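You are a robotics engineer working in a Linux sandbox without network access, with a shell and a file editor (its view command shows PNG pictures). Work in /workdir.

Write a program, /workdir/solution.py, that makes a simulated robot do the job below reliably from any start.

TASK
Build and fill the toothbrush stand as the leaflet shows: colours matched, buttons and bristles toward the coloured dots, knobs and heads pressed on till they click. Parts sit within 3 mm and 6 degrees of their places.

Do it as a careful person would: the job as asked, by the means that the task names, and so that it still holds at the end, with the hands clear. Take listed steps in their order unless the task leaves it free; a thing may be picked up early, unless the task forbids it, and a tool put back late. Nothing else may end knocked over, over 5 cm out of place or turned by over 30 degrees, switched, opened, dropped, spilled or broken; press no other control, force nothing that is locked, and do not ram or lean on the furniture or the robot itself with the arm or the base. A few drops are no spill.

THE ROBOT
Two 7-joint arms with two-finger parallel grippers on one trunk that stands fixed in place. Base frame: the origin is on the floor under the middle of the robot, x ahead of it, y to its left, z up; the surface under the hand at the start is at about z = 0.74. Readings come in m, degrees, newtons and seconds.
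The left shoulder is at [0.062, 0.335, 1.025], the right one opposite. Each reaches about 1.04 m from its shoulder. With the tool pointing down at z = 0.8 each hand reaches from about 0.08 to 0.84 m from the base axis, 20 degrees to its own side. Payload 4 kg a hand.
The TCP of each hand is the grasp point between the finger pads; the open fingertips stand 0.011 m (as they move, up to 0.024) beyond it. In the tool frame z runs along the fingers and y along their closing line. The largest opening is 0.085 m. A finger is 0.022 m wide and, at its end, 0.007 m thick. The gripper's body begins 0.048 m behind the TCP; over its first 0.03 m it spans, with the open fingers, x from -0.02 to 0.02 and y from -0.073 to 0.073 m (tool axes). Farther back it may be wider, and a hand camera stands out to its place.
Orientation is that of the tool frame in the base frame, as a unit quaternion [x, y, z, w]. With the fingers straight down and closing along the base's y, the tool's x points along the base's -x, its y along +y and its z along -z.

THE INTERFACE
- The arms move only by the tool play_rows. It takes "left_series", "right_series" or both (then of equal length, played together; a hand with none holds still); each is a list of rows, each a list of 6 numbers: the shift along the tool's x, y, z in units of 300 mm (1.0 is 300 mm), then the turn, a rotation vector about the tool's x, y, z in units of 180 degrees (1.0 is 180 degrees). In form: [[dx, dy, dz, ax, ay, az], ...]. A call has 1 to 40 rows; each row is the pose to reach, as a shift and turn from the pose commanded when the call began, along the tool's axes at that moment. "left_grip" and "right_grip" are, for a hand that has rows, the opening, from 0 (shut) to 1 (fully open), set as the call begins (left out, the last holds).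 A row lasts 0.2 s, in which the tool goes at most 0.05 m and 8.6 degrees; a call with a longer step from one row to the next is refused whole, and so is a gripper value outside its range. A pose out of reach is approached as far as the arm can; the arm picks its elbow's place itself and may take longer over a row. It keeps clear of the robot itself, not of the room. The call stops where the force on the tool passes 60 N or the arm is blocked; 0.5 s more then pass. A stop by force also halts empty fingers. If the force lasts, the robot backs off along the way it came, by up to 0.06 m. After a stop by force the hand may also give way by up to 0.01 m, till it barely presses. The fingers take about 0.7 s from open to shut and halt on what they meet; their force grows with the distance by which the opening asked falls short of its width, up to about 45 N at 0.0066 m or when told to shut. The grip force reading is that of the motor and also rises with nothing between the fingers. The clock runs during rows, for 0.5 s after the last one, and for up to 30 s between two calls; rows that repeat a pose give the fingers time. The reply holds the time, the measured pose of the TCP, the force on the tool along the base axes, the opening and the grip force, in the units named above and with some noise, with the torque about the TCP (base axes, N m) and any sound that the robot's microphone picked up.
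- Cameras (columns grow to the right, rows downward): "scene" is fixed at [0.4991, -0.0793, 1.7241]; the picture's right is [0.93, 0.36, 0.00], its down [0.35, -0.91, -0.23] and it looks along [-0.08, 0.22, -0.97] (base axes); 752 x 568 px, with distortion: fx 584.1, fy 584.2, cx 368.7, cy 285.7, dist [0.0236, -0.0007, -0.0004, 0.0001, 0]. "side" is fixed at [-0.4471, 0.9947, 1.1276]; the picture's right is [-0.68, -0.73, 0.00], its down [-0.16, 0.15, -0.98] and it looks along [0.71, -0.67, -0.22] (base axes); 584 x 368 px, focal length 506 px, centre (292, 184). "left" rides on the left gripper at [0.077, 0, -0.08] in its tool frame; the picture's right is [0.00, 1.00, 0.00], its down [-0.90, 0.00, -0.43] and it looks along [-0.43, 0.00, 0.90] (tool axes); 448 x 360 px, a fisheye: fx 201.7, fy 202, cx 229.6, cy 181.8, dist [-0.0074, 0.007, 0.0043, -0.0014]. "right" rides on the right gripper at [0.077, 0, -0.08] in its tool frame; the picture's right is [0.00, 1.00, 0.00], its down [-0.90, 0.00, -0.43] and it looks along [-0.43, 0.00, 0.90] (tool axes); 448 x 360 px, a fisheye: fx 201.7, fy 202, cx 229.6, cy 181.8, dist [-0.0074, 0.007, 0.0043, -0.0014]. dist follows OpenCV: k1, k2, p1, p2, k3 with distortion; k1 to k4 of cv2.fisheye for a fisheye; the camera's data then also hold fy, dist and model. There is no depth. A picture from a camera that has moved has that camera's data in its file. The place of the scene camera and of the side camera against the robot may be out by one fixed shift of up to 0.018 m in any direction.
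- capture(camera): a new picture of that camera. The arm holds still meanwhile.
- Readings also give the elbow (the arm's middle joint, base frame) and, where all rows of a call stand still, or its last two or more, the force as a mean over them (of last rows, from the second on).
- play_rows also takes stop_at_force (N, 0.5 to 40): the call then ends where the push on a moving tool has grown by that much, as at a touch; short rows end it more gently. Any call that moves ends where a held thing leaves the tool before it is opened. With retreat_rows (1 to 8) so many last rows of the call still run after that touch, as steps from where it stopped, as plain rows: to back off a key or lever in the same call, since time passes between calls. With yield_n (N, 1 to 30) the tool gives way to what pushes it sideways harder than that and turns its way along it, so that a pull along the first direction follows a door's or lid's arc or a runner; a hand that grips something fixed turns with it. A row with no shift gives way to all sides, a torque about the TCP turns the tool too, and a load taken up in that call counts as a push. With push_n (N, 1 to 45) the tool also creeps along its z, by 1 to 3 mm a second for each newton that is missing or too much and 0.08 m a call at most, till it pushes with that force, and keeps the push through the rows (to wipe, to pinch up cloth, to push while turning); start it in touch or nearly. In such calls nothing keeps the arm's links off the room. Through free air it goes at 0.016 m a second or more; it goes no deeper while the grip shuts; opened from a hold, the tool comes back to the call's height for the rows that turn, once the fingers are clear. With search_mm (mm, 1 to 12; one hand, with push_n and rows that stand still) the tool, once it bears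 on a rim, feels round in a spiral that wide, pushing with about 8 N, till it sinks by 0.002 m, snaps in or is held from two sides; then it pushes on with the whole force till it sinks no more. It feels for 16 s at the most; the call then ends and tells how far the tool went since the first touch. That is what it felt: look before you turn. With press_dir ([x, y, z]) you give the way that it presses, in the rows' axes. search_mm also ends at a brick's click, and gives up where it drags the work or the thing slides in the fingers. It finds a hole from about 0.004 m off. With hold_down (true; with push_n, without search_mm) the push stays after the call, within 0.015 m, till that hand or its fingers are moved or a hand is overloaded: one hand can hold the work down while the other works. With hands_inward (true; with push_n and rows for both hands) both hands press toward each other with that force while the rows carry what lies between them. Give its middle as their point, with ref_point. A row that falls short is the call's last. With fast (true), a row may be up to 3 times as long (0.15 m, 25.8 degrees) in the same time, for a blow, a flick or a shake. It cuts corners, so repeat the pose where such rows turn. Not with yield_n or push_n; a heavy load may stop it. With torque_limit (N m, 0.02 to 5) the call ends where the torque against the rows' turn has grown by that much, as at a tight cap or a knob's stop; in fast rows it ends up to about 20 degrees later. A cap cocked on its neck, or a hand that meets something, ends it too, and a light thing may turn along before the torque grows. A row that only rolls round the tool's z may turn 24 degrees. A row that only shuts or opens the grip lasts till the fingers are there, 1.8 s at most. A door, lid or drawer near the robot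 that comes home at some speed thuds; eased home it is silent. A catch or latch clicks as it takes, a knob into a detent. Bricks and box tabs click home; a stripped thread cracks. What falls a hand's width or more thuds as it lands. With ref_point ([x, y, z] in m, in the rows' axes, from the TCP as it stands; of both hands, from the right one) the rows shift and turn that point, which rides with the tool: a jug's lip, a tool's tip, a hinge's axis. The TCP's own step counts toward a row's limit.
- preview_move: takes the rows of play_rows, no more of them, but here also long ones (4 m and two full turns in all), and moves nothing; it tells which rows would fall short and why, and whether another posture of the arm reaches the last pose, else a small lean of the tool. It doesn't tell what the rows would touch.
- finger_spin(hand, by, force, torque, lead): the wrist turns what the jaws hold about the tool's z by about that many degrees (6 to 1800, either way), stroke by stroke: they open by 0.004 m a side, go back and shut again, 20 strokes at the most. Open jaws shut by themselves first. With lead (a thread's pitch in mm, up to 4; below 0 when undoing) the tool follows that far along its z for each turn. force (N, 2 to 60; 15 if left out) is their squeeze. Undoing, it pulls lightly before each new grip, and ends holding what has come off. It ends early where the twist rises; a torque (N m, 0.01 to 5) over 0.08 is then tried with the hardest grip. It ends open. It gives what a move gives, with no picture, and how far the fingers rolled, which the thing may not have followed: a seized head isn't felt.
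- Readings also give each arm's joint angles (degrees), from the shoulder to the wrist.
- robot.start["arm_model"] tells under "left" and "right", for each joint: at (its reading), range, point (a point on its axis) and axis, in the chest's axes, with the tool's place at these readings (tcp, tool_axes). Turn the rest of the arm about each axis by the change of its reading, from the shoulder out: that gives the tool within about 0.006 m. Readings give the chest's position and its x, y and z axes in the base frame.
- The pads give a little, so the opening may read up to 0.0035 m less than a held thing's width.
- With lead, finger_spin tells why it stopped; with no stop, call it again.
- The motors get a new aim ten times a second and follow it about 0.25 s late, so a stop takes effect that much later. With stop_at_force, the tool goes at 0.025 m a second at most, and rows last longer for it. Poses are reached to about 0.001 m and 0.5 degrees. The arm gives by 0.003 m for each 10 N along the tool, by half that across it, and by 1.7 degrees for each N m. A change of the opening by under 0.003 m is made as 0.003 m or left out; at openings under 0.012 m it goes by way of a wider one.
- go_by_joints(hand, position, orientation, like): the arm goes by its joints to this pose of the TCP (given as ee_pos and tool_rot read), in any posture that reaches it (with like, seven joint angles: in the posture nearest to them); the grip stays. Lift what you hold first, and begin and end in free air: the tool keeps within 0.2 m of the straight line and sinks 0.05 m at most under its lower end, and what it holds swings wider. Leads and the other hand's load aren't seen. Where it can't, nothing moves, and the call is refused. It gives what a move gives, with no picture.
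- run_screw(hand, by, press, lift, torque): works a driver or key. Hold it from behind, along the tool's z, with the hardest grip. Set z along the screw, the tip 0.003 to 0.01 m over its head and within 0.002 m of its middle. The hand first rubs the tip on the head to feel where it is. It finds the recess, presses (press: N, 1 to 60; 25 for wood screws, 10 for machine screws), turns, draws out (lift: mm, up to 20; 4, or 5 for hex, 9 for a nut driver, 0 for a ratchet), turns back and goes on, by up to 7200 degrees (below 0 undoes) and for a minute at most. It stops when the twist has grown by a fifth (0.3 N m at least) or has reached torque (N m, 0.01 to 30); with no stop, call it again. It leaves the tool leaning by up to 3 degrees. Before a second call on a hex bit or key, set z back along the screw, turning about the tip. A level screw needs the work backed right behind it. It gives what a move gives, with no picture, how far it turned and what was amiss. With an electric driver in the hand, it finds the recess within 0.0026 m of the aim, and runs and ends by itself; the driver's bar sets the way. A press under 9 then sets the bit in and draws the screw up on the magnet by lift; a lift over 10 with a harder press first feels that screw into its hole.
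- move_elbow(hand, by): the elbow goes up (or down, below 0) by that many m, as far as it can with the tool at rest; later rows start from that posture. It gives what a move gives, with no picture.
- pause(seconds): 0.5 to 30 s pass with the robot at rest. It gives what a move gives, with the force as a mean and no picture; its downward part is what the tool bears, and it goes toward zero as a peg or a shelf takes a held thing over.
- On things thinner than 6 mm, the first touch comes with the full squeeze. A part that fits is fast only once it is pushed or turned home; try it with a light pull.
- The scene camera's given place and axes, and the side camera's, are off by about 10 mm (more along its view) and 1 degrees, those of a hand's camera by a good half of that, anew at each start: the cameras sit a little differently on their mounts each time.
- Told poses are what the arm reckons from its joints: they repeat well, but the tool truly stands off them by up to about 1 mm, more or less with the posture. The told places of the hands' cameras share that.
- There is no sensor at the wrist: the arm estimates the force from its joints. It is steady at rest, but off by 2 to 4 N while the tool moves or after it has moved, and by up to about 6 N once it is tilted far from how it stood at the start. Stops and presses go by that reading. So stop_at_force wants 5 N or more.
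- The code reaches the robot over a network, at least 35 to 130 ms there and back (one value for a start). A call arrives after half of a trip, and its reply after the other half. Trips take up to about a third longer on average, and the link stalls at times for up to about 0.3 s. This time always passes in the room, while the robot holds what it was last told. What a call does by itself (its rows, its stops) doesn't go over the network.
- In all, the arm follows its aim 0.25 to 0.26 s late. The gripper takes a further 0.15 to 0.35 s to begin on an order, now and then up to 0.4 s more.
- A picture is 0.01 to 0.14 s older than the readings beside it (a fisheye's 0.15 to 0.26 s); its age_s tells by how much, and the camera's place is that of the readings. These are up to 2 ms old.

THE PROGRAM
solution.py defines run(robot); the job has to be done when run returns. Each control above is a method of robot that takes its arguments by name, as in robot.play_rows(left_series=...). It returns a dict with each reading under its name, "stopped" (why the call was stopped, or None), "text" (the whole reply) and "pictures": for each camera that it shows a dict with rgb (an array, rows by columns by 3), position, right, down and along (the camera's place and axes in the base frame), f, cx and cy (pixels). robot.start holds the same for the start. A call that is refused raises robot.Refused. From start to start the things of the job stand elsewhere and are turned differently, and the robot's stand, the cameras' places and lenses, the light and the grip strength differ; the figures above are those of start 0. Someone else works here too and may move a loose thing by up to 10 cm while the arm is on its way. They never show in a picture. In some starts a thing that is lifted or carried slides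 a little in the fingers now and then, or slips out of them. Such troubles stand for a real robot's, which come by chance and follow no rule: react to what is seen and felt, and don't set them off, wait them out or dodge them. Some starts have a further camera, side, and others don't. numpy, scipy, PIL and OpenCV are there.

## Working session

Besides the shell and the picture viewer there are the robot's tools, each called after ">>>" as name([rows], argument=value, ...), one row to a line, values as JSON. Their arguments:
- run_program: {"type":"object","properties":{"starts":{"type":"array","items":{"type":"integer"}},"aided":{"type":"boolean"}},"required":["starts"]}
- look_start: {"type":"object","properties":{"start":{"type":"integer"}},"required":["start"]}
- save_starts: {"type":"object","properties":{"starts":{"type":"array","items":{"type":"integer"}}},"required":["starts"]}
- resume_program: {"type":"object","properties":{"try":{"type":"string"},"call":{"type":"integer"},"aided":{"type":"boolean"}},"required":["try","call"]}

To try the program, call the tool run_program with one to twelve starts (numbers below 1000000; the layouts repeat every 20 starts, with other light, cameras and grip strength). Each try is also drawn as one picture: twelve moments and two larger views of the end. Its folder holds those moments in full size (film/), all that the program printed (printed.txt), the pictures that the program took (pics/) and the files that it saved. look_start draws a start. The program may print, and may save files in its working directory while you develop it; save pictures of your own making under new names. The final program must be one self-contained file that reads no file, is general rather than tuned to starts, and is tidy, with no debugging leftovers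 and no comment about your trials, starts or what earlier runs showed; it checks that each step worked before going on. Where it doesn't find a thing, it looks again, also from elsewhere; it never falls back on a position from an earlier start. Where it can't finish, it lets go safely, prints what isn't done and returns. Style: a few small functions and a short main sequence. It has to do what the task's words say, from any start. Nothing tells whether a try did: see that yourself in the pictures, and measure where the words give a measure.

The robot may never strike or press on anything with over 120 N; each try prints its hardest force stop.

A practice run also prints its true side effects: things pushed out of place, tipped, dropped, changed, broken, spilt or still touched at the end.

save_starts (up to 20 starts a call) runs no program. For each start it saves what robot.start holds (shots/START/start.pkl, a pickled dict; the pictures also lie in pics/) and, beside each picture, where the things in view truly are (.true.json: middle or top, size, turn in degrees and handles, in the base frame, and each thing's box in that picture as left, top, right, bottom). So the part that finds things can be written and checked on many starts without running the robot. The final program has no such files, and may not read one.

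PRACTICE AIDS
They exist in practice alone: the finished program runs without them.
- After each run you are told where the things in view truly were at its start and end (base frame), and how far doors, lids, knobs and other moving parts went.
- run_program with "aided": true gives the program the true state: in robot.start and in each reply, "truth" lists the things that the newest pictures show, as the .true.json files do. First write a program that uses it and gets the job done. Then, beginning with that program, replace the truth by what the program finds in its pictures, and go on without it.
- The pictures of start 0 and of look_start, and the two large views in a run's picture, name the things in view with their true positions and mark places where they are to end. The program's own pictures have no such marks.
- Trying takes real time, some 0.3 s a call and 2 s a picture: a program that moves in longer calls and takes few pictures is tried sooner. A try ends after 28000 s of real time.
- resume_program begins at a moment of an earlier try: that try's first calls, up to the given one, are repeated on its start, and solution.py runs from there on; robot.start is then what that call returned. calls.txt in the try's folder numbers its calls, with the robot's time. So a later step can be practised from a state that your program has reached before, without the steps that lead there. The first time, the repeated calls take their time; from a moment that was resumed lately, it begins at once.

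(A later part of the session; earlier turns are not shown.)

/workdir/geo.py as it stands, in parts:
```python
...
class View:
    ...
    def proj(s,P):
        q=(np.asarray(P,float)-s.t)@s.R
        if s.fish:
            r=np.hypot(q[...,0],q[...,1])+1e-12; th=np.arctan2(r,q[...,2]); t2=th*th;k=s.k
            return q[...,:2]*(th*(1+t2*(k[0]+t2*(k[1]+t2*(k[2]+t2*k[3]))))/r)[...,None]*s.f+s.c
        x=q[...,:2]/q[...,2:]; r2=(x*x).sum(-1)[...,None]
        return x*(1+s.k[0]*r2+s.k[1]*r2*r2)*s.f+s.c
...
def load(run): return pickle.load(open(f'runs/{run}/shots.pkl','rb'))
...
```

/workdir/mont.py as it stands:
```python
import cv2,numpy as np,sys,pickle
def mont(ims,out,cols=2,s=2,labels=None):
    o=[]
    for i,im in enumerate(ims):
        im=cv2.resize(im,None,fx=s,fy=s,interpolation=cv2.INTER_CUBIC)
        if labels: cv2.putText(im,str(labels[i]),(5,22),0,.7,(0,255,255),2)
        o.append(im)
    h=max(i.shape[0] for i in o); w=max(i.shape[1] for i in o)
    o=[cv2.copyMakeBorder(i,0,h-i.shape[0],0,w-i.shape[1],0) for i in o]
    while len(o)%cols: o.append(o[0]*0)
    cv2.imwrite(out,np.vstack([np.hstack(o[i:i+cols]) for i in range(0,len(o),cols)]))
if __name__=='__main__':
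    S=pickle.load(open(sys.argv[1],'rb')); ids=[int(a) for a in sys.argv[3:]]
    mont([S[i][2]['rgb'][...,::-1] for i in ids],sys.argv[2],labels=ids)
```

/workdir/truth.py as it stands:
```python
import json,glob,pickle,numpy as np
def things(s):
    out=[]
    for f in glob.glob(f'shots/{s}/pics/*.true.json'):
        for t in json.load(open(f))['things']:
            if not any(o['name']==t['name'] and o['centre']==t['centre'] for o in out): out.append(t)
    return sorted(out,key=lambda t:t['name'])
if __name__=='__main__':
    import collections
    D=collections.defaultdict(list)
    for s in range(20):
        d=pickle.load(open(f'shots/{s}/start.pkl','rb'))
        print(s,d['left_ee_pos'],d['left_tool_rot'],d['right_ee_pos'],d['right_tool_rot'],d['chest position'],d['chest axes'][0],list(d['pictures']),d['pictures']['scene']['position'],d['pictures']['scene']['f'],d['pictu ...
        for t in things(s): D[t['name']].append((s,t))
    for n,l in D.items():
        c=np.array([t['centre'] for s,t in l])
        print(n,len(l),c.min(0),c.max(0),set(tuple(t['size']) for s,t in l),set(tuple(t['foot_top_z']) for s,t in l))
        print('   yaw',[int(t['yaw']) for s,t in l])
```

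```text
truly, at the start (base frame, m): square post middle [0.505, -0.109, 0.796], turned -90.0 degrees; square post middle [0.505, -0.171, 0.796], turned -90.0 degrees; brush rail middle [0.352, 0.088, 0.745], turned -85.0 degrees; blue drip cup middle [0.772, 0.398, 0.751], turned 141.0 degrees; blue toothbrush handle middle [0.6, 0.363, 0.824], turned -78.0 degrees; green drip cup middle [0.513, 0.518, 0.751], turned 34.0 degrees; green toothbrush handle middle [0.6, 0.479, 0.824], turned -115.0 degrees; red drip cup middle [0.533, 0.421, 0.751], turned -6.0 degrees; red toothbrush handle middle [0.6, 0.305, 0.824], turned -60.0 degrees; purple drip cup middle [0.458, 0.339, 0.751], turned 91.0 degrees; purple toothbrush handle middle [0.6, 0.421, 0.824], turned -98.0 degrees; rinsing beaker middle [0.407, 0.466, 0.776], turned -144.0 degrees; mint toothpaste middle [0.423, -0.238, 0.795], turned 39.0 degrees; sand timer middle [0.427, -0.162, 0.78], turned 62.0 degrees; post knob middle [0.34, -0.134, 0.75], turned 23.0 degrees; post knob middle [0.425, -0.097, 0.75], turned 89.0 degrees
truly, at the end (base frame, m): square post middle [0.505, -0.109, 0.796], turned -90.0 degrees; square post middle [0.505, -0.171, 0.796], turned -90.0 degrees; brush rail middle [0.352, 0.088, 0.745], turned -85.0 degrees; blue drip cup middle [0.772, 0.398, 0.751], turned 141.0 degrees; blue toothbrush handle middle [0.6, 0.363, 0.824], turned -78.0 degrees; green drip cup middle [0.513, 0.518, 0.751], turned 34.0 degrees; green toothbrush handle middle [0.6, 0.479, 0.824], turned -115.0 degrees; red drip cup middle [0.533, 0.421, 0.751], turned -6.0 degrees; red toothbrush handle middle [0.6, 0.305, 0.824], turned -60.0 degrees; purple drip cup middle [0.458, 0.339, 0.751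], turned 91.0 degrees; purple toothbrush handle middle [0.6, 0.421, 0.824], turned -98.0 degrees; rinsing beaker middle [0.407, 0.466, 0.776], turned -144.0 degrees; mint toothpaste middle [0.423, -0.238, 0.795], turned 39.0 degrees; sand timer middle [0.427, -0.162, 0.78], turned 62.0 degrees; post knob middle [0.34, -0.134, 0.75], turned 23.0 degrees; post knob middle [0.425, -0.097, 0.75], turned 89.0 degrees
vey
16 l go p=[0.3808 0.2709 1.0795] e=[ 0.8  0.9 -0.5] F=[0.4, 1.3, 1.2] w=0.0853 g=0.0 q3,4,7=[-13.9  97.6 148.7] 
cap 2 survey
19 l go p=[0.5203 0.0498 1.0796] e=[ 0.3 -0.2 -0.4] F=[0.5, 0.6, 1.9] w=0.0853 g=0.1 q3,4,7=[-23.2  67.4 136.7] 
cap 3 survey
22 l go p=[0.5285 0.0993 0.9595] e=[ 0.5 -0.7 -0.5] F=[-0.4, -0.6, 1.0] w=0.0853 g=0.1 q3,4,7=[-22.4  77.1 143.7] 
cap 4 calib
25 l go p=[0.5779 0.1006 0.8514] e=[-0.1  0.6  1.4] F=[-0.6, -0.6, 0.4] w=0.0853 g=0.0 q3,4,7=[-20.5  75.6 144.1] 
cap 5 calib
29 l go p=[0.5475 0.14   0.8606] e=[-0.5  0.   0.6] F=[1.5, -0.2, 0.4] w=0.0853 g=0.0 q3,4,7=[-3.1 86.  87.1] 
cap 6 calib
33 l go p=[0.5082 0.1299 0.861 ] e=[ 0.2 -0.1  1. ] F=[-0.3, -1.3, -0.1] w=0.0853 g=0.1 q3,4,7=[13.1 93.4 34.2] 
cap 7 calib
39 l go p=[0.5381 0.0998 0.8599] e=[ 0.1 -0.2 -0.1] F=[1.2, 1.8, -1.5] w=0.0853 g=0.0 q3,4,7=[  0.1 106.7 101.2] 
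cap 8 calib
42 l go p=[0.5369 0.0994 1.0799] e=[-1.1 -0.6 -0.1] F=[1.2, 0.5, -0.6] w=0.0853 g=0.1 q3,4,7=[ -9.7  84.8 124. ] 
44 l go p=[0.3999 0.4205 1.0997] e=[-0.1  0.5 -0.3] F=[0.2, -1.1, -0.3] w=0.0853 g=0.1 q3,4,7=[ 11.4  91.3 127. ] 
46 r go p=[ 0.4196 -0.5796  1.0795] e=[-0.4  0.4 -0.5] F=[1.1, 1.9, -2.5] w=0.0853 g=0.1 q3,4,7=[  7.5  79.5 126.9] 
cap 9 survey
51 r go p=[ 0.5797 -0.3803  1.0804] e=[-0.3 -0.3  0.4] F=[-1.5, 1.4, -1.5] w=0.0853 g=0.0 q3,4,7=[ -4.8  70.7 134.1] 
cap 10 survey
54 r go p=[ 0.3804 -0.2704  1.0795] e=[ 0.4 -0.4 -0.5] F=[-1.0, 0.1, -1.1] w=0.0853 g=0.1 q3,4,7=[-14.5  97.7 148.6] 
cap 11 survey
58 r go p=[ 0.5196 -0.0508  1.0808] e=[-0.4 -0.8  0.8] F=[-0.2, -0.8, -2.2] w=0.0853 g=0.0 q3,4,7=[-21.8  68.2 137.4] 
cap 12 survey
62 r go p=[0.5285 0.1005 0.9608] e=[0.5 0.5 0.8] F=[-1.7, 1.5, -1.0] w=0.0853 g=0.1 q3,4,7=[-21.3  43.8 129.9] 
cap 13 calib
66 r go p=[0.5779 0.1004 0.8506] e=[-0.1  0.4  0.6] F=[-0.7, 0.0, -3.4] w=0.0853 g=0.1 q3,4,7=[-20.3  41.7 132.7] 
cap 14 calib
70 r go p=[0.5479 0.0598 0.8596] e=[-0.1 -0.2 -0.4] F=[-1.2, 1.5, -1.3] w=0.0853 g=0.1 q3,4,7=[-7.4 58.9 67.6] 
cap 15 calib
73 r go p=[0.5079 0.0707 0.8605] e=[-0.1  0.7  0.5] F=[0.7, -0.4, -1.9] w=0.0853 g=0.0 q3,4,7=[ 7.2 66.4 12.3] 
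cap 16 calib
78 r go p=[0.5371 0.1002 0.8602] e=[-0.9  0.2  0.2] F=[-0.7, 0.4, -2.2] w=0.0853 g=0.1 q3,4,7=[-5.5 75.8 96.6] 
cap 17 calib
82 r go p=[0.5369 0.1001 1.0804] e=[-1.   0.1  0.4] F=[0.0, 1.2, -1.4] w=0.0853 g=0.0 q3,4,7=[-10.6  51.4 112.5] 
85 r go p=[ 0.3994 -0.4206  1.0997] e=[-0.6 -0.6 -0.3] F=[-0.1, 2.9, -1.7] w=0.0853 g=0.0 q3,4,7=[ 12.9  91.2 126.8]

start 8: the program ran to its end; ended at 78 s after 60 calls; force stops 0; side effects: none; picture: runs/014_start8/film.png
truly, at the start (base frame, m): square post middle [0.405, -0.209, 0.796], turned -90.0 degrees; square post middle [0.405, -0.271, 0.796], turned -90.0 degrees; brush rail middle [0.234, -0.106, 0.745], turned 94.0 degrees; blue drip cup middle [0.387, 0.353, 0.751], turned 21.0 degrees; blue toothbrush handle middle [0.5, 0.263, 0.824], turned -78.0 degrees; green drip cup middle [0.313, 0.269, 0.751], turned 137.0 degrees; green toothbrush handle middle [0.5, 0.379, 0.824], turned -115.0 degrees; red drip cup middle [0.236, 0.302, 0.751], turned -128.0 degrees; red toothbrush handle middle [0.5, 0.205, 0.824], turned -60.0 degrees; purple drip cup middle [0.429, 0.438, 0.751], turned 135.0 degrees; purple toothbrush handle middle [0.5, 0.321, 0.824], turned -98.0 degrees; rinsing beaker middle [0.277, 0.177, 0.776], turned 154.0 degrees; mint toothpaste middle [0.31, -0.176, 0.795], turned -106.0 degrees; sand timer middle [0.493, -0.415, 0.78], turned -7.0 degrees; post knob middle [0.663, -0.267, 0.75], turned 35.0 degrees; post knob middle [0.339, -0.349, 0.75], turned 94.0 degrees
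truly, at the end (base frame, m): square post middle [0.405, -0.209, 0.796], turned -90.0 degrees; square post middle [0.405, -0.271, 0.796], turned -90.0 degrees; brush rail middle [0.234, -0.106, 0.745], turned 94.0 degrees; blue drip cup middle [0.387, 0.353, 0.751], turned 21.0 degrees; blue toothbrush handle middle [0.5, 0.263, 0.824], turned -78.0 degrees; green drip cup middle [0.313, 0.269, 0.751], turned 137.0 degrees; green toothbrush handle middle [0.5, 0.379, 0.824], turned -115.0 degrees; red drip cup middle [0.236, 0.302, 0.751], turned -128.0 degrees; red toothbrush handle middle [0.5, 0.205, 0.824], turned -60.0 degrees; purple drip cup middle [0.429, 0.438, 0.751], turned 135.0 degrees; purple toothbrush handle middle [0.5, 0.321, 0.824], turned -98.0 degrees; rinsing beaker middle [0.277, 0.177, 0.776], turned 154.0 degrees; mint toothpaste middle [0.31, -0.176, 0.795], turned -106.0 degrees; sand timer middle [0.493, -0.415, 0.78], turned -7.0 degrees; post knob middle [0.663, -0.267, 0.75], turned 35.0 degrees; post knob middle [0.339, -0.349, 0.75], turned 94.0 degrees
.3794 0.2696 1.0798] e=[-0.6 -0.4 -0.2] F=[0.6, -0.3, -0.1] w=0.0853 g=0.1 q3,4,7=[-14.3  97.8 148.6] 
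cap 2 survey
17 l go p=[0.52   0.051  1.0807] e=[0.  1.  0.7] F=[0.3, -0.3, 0.2] w=0.0853 g=0.0 q3,4,7=[-23.6  67.7 137. ] 
cap 3 survey
21 l go p=[ 0.4284 -0.0005  0.9606] e=[ 0.4 -0.5  0.6] F=[-1.6, -0.5, -0.5] w=0.0853 g=0.0 q3,4,7=[-24.2  82.8 127.3] 
cap 4 calib
23 l go p=[0.4787 0.0004 0.8505] e=[0.7 0.4 0.5] F=[-0.4, -0.4, 0.2] w=0.0853 g=0.1 q3,4,7=[-21.9  83.3 128.3] 
cap 5 calib
27 l go p=[0.4482 0.0396 0.8604] e=[ 0.2 -0.4  0.4] F=[-0.1, -0.6, -0.2] w=0.0853 g=0.0 q3,4,7=[-3.7 94.4 70.6] 
cap 6 calib
30 l go p=[0.408  0.0303 0.8601] e=[0.  0.3 0.1] F=[-0.6, 0.7, -0.3] w=0.0853 g=0.0 q3,4,7=[ 12.6 100.1  17.7] 
cap 7 calib
35 l go p=[ 0.4381 -0.0009  0.8602] e=[ 0.1 -0.9  0.2] F=[-0.2, -1.3, 0.1] w=0.0853 g=0.0 q3,4,7=[  0.  106.6  83.2] 
cap 8 calib
39 l go p=[ 0.4379 -0.0001  1.0787] e=[-0.1  0.  -1.3] F=[0.1, -1.4, 0.1] w=0.0853 g=0.0 q3,4,7=[ -9.2  84.9 105.5] 
42 l go p=[0.3996 0.4205 1.099 ] e=[-0.4  0.5 -1. ] F=[0.5, -0.8, 0.1] w=0.0853 g=0.1 q3,4,7=[ 19.5  91.6 127.7] 
43 r go p=[ 0.4199 -0.5806  1.0798] e=[-0.1 -0.6 -0.2] F=[3.1, 1.8, -0.8] w=0.0853 g=0.2 q3,4,7=[  7.7  79.3 127.3] 
cap 9 survey
47 r go p=[ 0.5793 -0.3805  1.0799] e=[-0.7 -0.5 -0.1] F=[1.6, 1.0, -0.3] w=0.0853 g=0.0 q3,4,7=[ -4.6  70.8 134.2] 
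cap 10 survey
50 r go p=[ 0.3812 -0.2694  1.0791] e=[ 1.2  0.6 -0.9] F=[3.0, 1.3, -0.2] w=0.0853 g=0.0 q3,4,7=[-14.4  97.6 148.5] 
cap 11 survey
54 r go p=[ 0.5203 -0.0502  1.0806] e=[ 0.3 -0.2  0.6] F=[2.4, 0.4, -0.6] w=0.0853 g=0.1 q3,4,7=[-23.6  67.6 136.7] 
cap 12 survey
57 r go p=[0.4272 0.0001 0.9606] e=[-0.8  0.1  0.6] F=[2.5, 2.3, -0.1] w=0.0853 g=0.1 q3,4,7=[-23.7  83.5 127.1] 
cap 13 calib
59 r go p=[ 0.4784 -0.0005  0.8503] e=[ 0.4 -0.5  0.3] F=[3.0, -0.7, 0.2] w=0.0853 g=0.0 q3,4,7=[-21.5  83.7 128.3] 
cap 14 calib
64 r go p=[ 0.4475 -0.0396  0.859 ] e=[-0.5  0.4 -1. ] F=[2.4, 0.8, 0.2] w=0.0853 g=0.0 q3,4,7=[-3.7 94.5 70.9] 
cap 15 calib
67 r go p=[ 0.4075 -0.0298  0.8593] e=[-0.5  0.2 -0.7] F=[2.4, 0.1, 0.2] w=0.0853 g=0.2 q3,4,7=[ 12.6 100.1  17.6] 
cap 16 calib
72 r go p=[0.438  0.0005 0.8595] e=[ 0.   0.5 -0.5] F=[1.3, 0.1, -0.5] w=0.0853 g=0.0 q3,4,7=[ -1.5 106.5  82.7] 
cap 17 calib
75 r go p=[ 0.4381 -0.0001  1.0808] e=[ 0.1 -0.2  0.8] F=[0.8, 1.1, -1.9] w=0.0853 g=0.1 q3,4,7=[ -8.9  84.4 106. ] 
78 r go p=[ 0.3995 -0.4199  1.0996] e=[-0.5  0.1 -0.4] F=[2.6, 1.5, 1.0] w=0.0853 g=0.1 q3,4,7=[ 19.8  91.6 127.2]

start 9: the program ran to its end; ended at 77 s after 60 calls; force stops 0; side effects: none; picture: runs/014_start9/film.png
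truly, at the start (base frame, m): square post middle [0.455, -0.209, 0.796], turned -90.0 degrees; square post middle [0.455, -0.271, 0.796], turned -90.0 degrees; brush rail middle [0.334, 0.055, 0.745], turned -95.0 degrees; blue drip cup middle [0.362, 0.317, 0.751], turned 98.0 degrees; blue toothbrush handle middle [0.55, 0.263, 0.824], turned -78.0 degrees; green drip cup middle [0.418, 0.232, 0.751], turned 14.0 degrees; green toothbrush handle middle [0.55, 0.379, 0.824], turned -115.0 degrees; red drip cup middle [0.471, 0.355, 0.751], turned 50.0 degrees; red toothbrush handle middle [0.55, 0.205, 0.824], turned -60.0 degrees; purple drip cup middle [0.707, 0.283, 0.751], turned 115.0 degrees; purple toothbrush handle middle [0.55, 0.321, 0.824], turned -98.0 degrees; rinsing beaker middle [0.603, 0.45, 0.776], turned 37.0 degrees; mint toothpaste middle [0.709, -0.302, 0.795], turned -109.0 degrees; sand timer middle [0.597, -0.096, 0.78], turned -60.0 degrees; post knob middle [0.398, -0.323, 0.75], turned -139.0 degrees; post knob middle [0.496, -0.18, 0.75], turned 26.0 degrees
truly, at the end (base frame, m): square post middle [0.455, -0.209, 0.796], turned -90.0 degrees; square post middle [0.455, -0.271, 0.796], turned -90.0 degrees; brush rail middle [0.334, 0.055, 0.745], turned -95.0 degrees; blue drip cup middle [0.362, 0.317, 0.751], turned 98.0 degrees; blue toothbrush handle middle [0.55, 0.263, 0.824], turned -78.0 degrees; green drip cup middle [0.418, 0.232, 0.751], turned 14.0 degrees; green toothbrush handle middle [0.55, 0.379, 0.824], turned -115.0 degrees; red drip cup middle [0.471, 0.355, 0.751], turned 50.0 degrees; red toothbrush handle middle [0.55, 0.205, 0.824], turned -60.0 degrees; purple drip cup middle [0.707, 0.283, 0.751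], turned 115.0 degrees; purple toothbrush handle middle [0.55, 0.321, 0.824], turned -98.0 degrees; rinsing beaker middle [0.603, 0.45, 0.776], turned 37.0 degrees; mint toothpaste middle [0.709, -0.302, 0.795], turned -109.0 degrees; sand timer middle [0.597, -0.096, 0.78], turned -60.0 degrees; post knob middle [0.398, -0.323, 0.75], turned -139.0 degrees; post knob middle [0.496, -0.18, 0.75], turned 26.0 degrees
0.27   1.0791] e=[-0.2  0.  -0.9] F=[0.4, -1.3, 0.4] w=0.0852 g=0.0 q3,4,7=[-14.6  97.9 148.9] 
cap 2 survey
16 l go p=[0.5201 0.0493 1.079 ] e=[ 0.1 -0.7 -1. ] F=[-0.4, -1.6, -0.1] w=0.0852 g=0.0 q3,4,7=[-21.6  67.7 137.1] 
cap 3 survey
19 l go p=[ 0.4782 -0.0002  0.9594] e=[ 0.2 -0.2 -0.6] F=[-0.3, -1.4, 1.2] w=0.0852 g=0.0 q3,4,7=[-23.1  74.4 131.1] 
cap 4 calib
21 l go p=[ 0.5287 -0.0001  0.85  ] e=[ 0.7 -0.1  0. ] F=[-0.3, -2.0, 2.2] w=0.0852 g=0.1 q3,4,7=[-21.2  73.7 132.5] 
cap 5 calib
25 l go p=[0.4983 0.0404 0.8598] e=[ 0.3  0.4 -0.2] F=[-0.3, -1.6, 0.0] w=0.0852 g=0.0 q3,4,7=[-3.9 85.3 74.2] 
cap 6 calib
28 l go p=[0.4585 0.0302 0.8598] e=[ 0.5  0.2 -0.2] F=[0.4, 0.4, 0.0] w=0.0852 g=0.1 q3,4,7=[12.7 91.5 20.7] 
cap 7 calib
33 l go p=[0.4875 0.0003 0.8597] e=[-0.5  0.3 -0.3] F=[-2.5, -0.7, 1.6] w=0.0852 g=0.0 q3,4,7=[ -2.  100.7  89.8] 
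cap 8 calib
36 l go p=[0.4879 0.0009 1.0797] e=[-0.   0.9 -0.3] F=[-2.0, -0.7, 0.6] w=0.0852 g=0.1 q3,4,7=[ -9.3  78.8 111. ] 
39 l go p=[0.3999 0.4201 1.1   ] e=[-0.1  0.1  0. ] F=[0.2, -2.2, 1.1] w=0.0852 g=0.0 q3,4,7=[ 15.6  91.4 127.1] 
41 r go p=[ 0.4204 -0.5791  1.0801] e=[0.4 0.9 0.1] F=[0.3, -1.8, -0.7] w=0.0852 g=0.0 q3,4,7=[  7.9  79.3 127.2] 
cap 9 survey
45 r go p=[ 0.5799 -0.3811  1.08  ] e=[-0.1 -1.1  0. ] F=[0.8, -0.9, 0.8] w=0.0852 g=0.1 q3,4,7=[ -4.   70.8 134.1] 
cap 10 survey
49 r go p=[ 0.381  -0.2698  1.0788] e=[ 1.   0.2 -1.2] F=[0.1, -2.7, 0.1] w=0.0852 g=0.1 q3,4,7=[-13.9  97.6 148.9] 
cap 11 survey
52 r go p=[ 0.521  -0.0493  1.0793] e=[ 1.   0.7 -0.7] F=[-0.5, -1.4, 1.0] w=0.0852 g=0.0 q3,4,7=[-23.   67.4 136.5] 
cap 12 survey
55 r go p=[ 0.478  -0.0001  0.9601] e=[-0.  -0.1  0.1] F=[-0.2, -0.5, 0.2] w=0.0852 g=0.0 q3,4,7=[-22.5  74.7 131.3] 
cap 13 calib
58 r go p=[ 0.5268 -0.0002  0.8497] e=[-1.2 -0.2 -0.3] F=[-0.2, -1.3, 0.4] w=0.0852 g=0.0 q3,4,7=[-20.8  74.4 132.5] 
cap 14 calib
63 r go p=[ 0.4981 -0.0404  0.8597] e=[ 0.1 -0.4 -0.3] F=[0.2, -0.3, 0.7] w=0.0852 g=0.1 q3,4,7=[-3.3 85.6 74.8] 
cap 15 calib
66 r go p=[ 0.4579 -0.0296  0.86  ] e=[-0.1  0.4  0. ] F=[1.2, -1.5, 0.8] w=0.0852 g=0.0 q3,4,7=[13.1 91.9 21.2] 
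cap 16 calib
71 r go p=[0.4875 0.0004 0.8602] e=[-0.5  0.4  0.2] F=[0.5, -0.7, 1.1] w=0.0852 g=0.1 q3,4,7=[ -1.5 100.4  90.4] 
cap 17 calib
74 r go p=[ 0.4877 -0.0009  1.0806] e=[-0.2 -1.   0.6] F=[1.2, -2.2, 0.3] w=0.0852 g=0.0 q3,4,7=[ -8.2  78.8 111.3] 
77 r go p=[ 0.4008 -0.4208  1.0996] e=[ 0.8 -0.8 -0.4] F=[0.4, -1.6, -0.5] w=0.0852 g=0.0 q3,4,7=[ 16.4  91.4 127.2]
```

```bash
cd /workdir && python3 -c "
from mont import *
ims=[]
for s,ids in ((9,(0,1,2,3,9,10,11,12)),(7,(4,5,6,8))):
    S=pickle.load(open(f'runs/014_start{s}/shots.pkl','rb')); ims+=[S[i][2]['rgb'][...,::-1] for i in ids]
mont(ims,'v/a.png',cols=4,s=1.1)"
```

```text
(no output)
```

View /workdir/v/a.png

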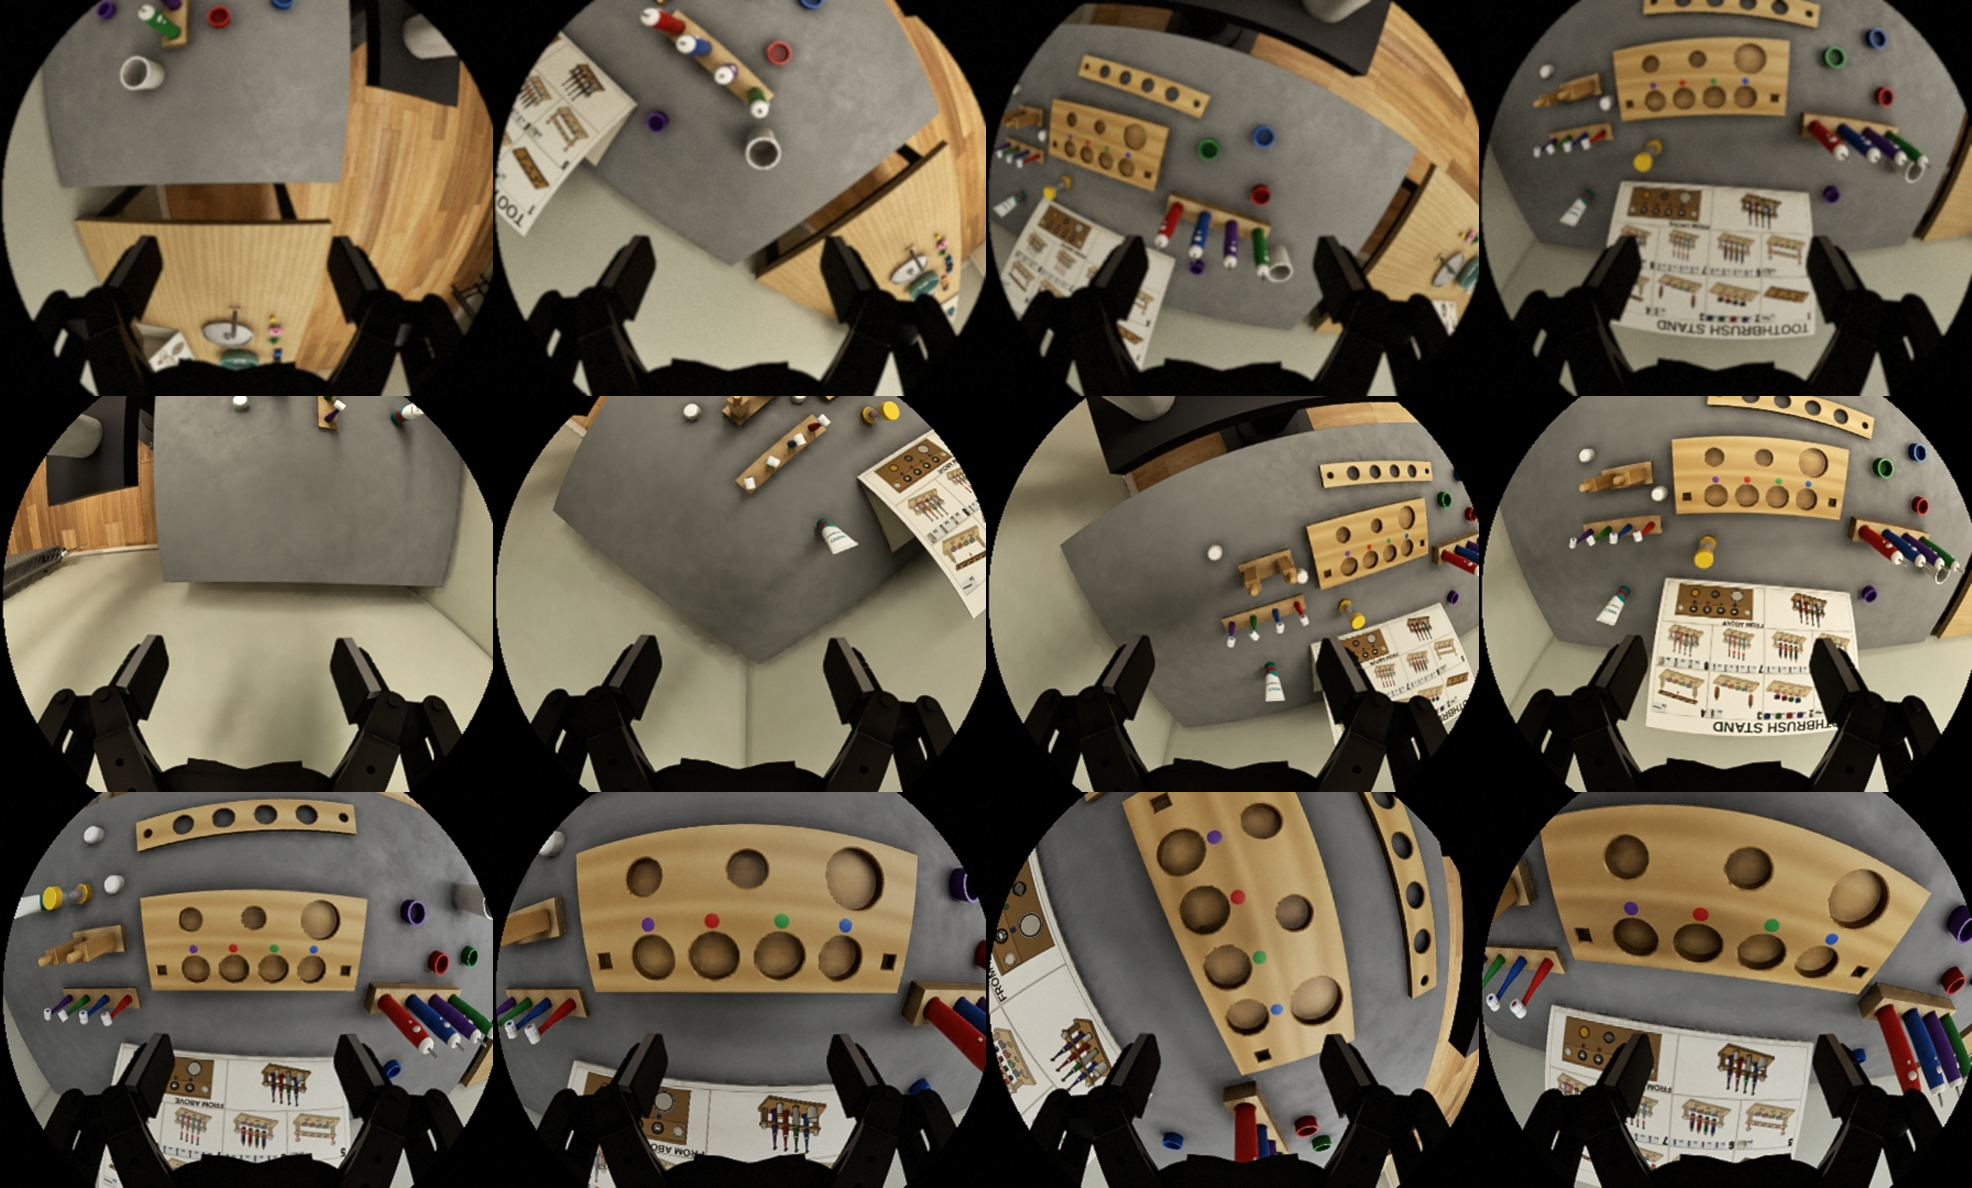

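```bash
cd /workdir && cat > t6.py <<'E'
from geo import *
from truth import things
import collections
np.set_printoptions(suppress=True,precision=2,linewidth=200)
D=collections.defaultdict(list)
for s in range(10):
    S=load(f'014_start{s}'); T=things(s)
    B=np.array([t for t in T if t['name']=='red toothbrush handle'][0]['centre'][:2])-[.5,.355]+[.418,.15]
    P=[]
    for t in T:
        x,y,z=t['centre']; n=t['name']
        if 'cup' in n: P+=[(n,(x,y,.753))]
        if 'handle' in n: P+=[(n,(x,y,.8))]
        if 'timer' in n: P+=[(n,(x,y,.82))]
        if 'knob' in n: P+=[(n,(x,y,.761))]
        if 'square' in n: P+=[(n,(x,y,.79))]
        if 'rail' in n: P+=[(n,(x,y,.75))]
        if 'mint' in n: P+=[('tube cap',(x,y,.748)),('tube body',(x,y,.83))]
    for c,y in zip(('purple','red','green','blue'),(-.078,-.026,.026,.078)): P+=[(c+' dot',(B[0]+.008,B[1]+y,.758))]
    P+=[('base',(B[0]-.02,B[1]-.12,.758)),('table',(B[0]+.09,B[1],.74))]
    for i,(h,r,pic,tag) in enumerate(S):
        v=View(pic); rgb=cv2.GaussianBlur(v.rgb.astype(np.float32),(0,0),.7)
        px=rgb[20:200,100:350].reshape(-1,3); m=(np.ptp(px,1)<.22*px.max(1))&(px.max(1)>40); w=np.median(px[m],0)
        D['W'].append(w)
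        for n,p in P:
            u=v.proj(p)
            if 60<u[0]<390 and 15<u[1]<200 and i%9 in (1,2,3,4):
                c=rgb[int(round(u[1])),int(round(u[0]))]/w
                hsv=cv2.cvtColor(c[None,None].astype(np.float32),cv2.COLOR_RGB2HSV)[0,0]
                if 'red' in n: hsv[0]=(hsv[0]+180)%360-180
                D[n].append(hsv)
for n,l in sorted(D.items()):
    print('%-26s'%n,len(l),*[np.percentile(np.array(l)[:,k],[3,15,50,85,97]) for k in range(3)])
E
python3 t6.py
```

```text
W                          180 [ 77.89  92.26 112.55 131.36 151.16] [ 74.42  88.79 110.49 130.83 146.95] [ 69.28  82.15 101.71 120.05 140.21]
base                       59 [34.02 35.75 37.52 39.9  42.14] [0.38 0.41 0.49 0.54 0.57] [1.33 1.46 1.67 1.81 1.97]
blue dot                   56 [ 15.33  32.88 219.73 247.14 326.96] [0.06 0.08 0.28 0.45 0.57] [0.97 1.14 1.35 1.68 1.9 ]
blue drip cup              29 [222.58 223.19 225.08 228.69 231.53] [0.38 0.46 0.78 0.91 0.94] [0.23 0.32 0.56 0.77 1.2 ]
blue toothbrush handle     47 [220.27 221.25 223.45 255.38 337.06] [0.04 0.15 0.77 0.83 0.89] [0.37 0.43 0.54 1.04 1.79]
brush rail                 42 [35.32 37.23 39.12 42.79 44.  ] [0.2  0.28 0.35 0.46 0.49] [1.24 1.53 1.84 1.97 2.25]
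green dot                  58 [ 34.88  38.19  65.45  89.76 119.28] [0.28 0.38 0.46 0.52 0.61] [0.94 1.11 1.35 1.61 1.83]
green drip cup             33 [119.54 120.37 124.19 127.81 128.97] [0.26 0.33 0.51 0.87 0.96] [0.11 0.25 0.63 0.88 0.99]
green toothbrush handle    17 [ 94.93 107.74 120.52 220.24 263.03] [0.04 0.07 0.47 0.65 0.75] [0.3  0.4  0.65 1.62 2.01]
post knob                  74 [ 14.37  25.   209.44 255.13 346.82] [0.   0.01 0.03 0.07 0.11] [1.1  1.55 1.98 2.26 2.53]
purple dot                 60 [  6.96  21.18  36.08 322.91 346.07] [0.19 0.25 0.35 0.47 0.56] [0.89 1.04 1.33 1.6  1.8 ]
purple drip cup            29 [231.5  262.42 264.72 266.94 268.21] [0.26 0.35 0.56 0.8  0.9 ] [0.19 0.36 0.67 0.89 1.08]
purple toothbrush handle   25 [ 14.81 224.2  268.53 296.57 332.23] [0.02 0.09 0.62 0.76 0.81] [0.34 0.39 0.65 1.23 1.67]
red dot                    60 [ 6.93 12.14 21.95 34.24 36.96] [0.45 0.49 0.61 0.71 0.87] [1.1  1.29 1.54 1.79 1.86]
red drip cup               23 [-0.2   0.65  1.63  2.78  4.17] [0.42 0.5  0.86 0.97 0.99] [0.29 0.36 0.65 1.02 1.14]
red toothbrush handle      34 [ 2.02  2.72  3.86  6.17 14.3 ] [0.65 0.81 0.92 0.95 0.96] [0.63 0.76 0.87 1.09 1.26]
sand timer                 21 [46.99 47.86 49.71 53.35 57.54] [0.56 0.7  0.75 0.82 0.83] [1.55 1.78 2.05 2.27 2.47]
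square post                103 [32.2  32.55 33.32 34.65 37.06] [0.48 0.53 0.62 0.68 0.73] [0.7  0.92 1.2  1.42 1.71]
table                      60 [ 18.81  43.57  83.77 256.97 321.28] [0.   0.   0.01 0.04 0.06] [0.58 0.65 0.86 0.99 1.09]
tube body                  26 [  8.16  23.04  95.31 218.68 226.22] [0.01 0.02 0.04 0.06 0.09] [1.15 1.22 1.8  2.1  2.36]
tube cap                   34 [  1.66   4.83 135.17 183.41 330.21] [0.02 0.04 0.15 0.6  0.73] [0.23 0.4  0.76 1.43 1.87]
```

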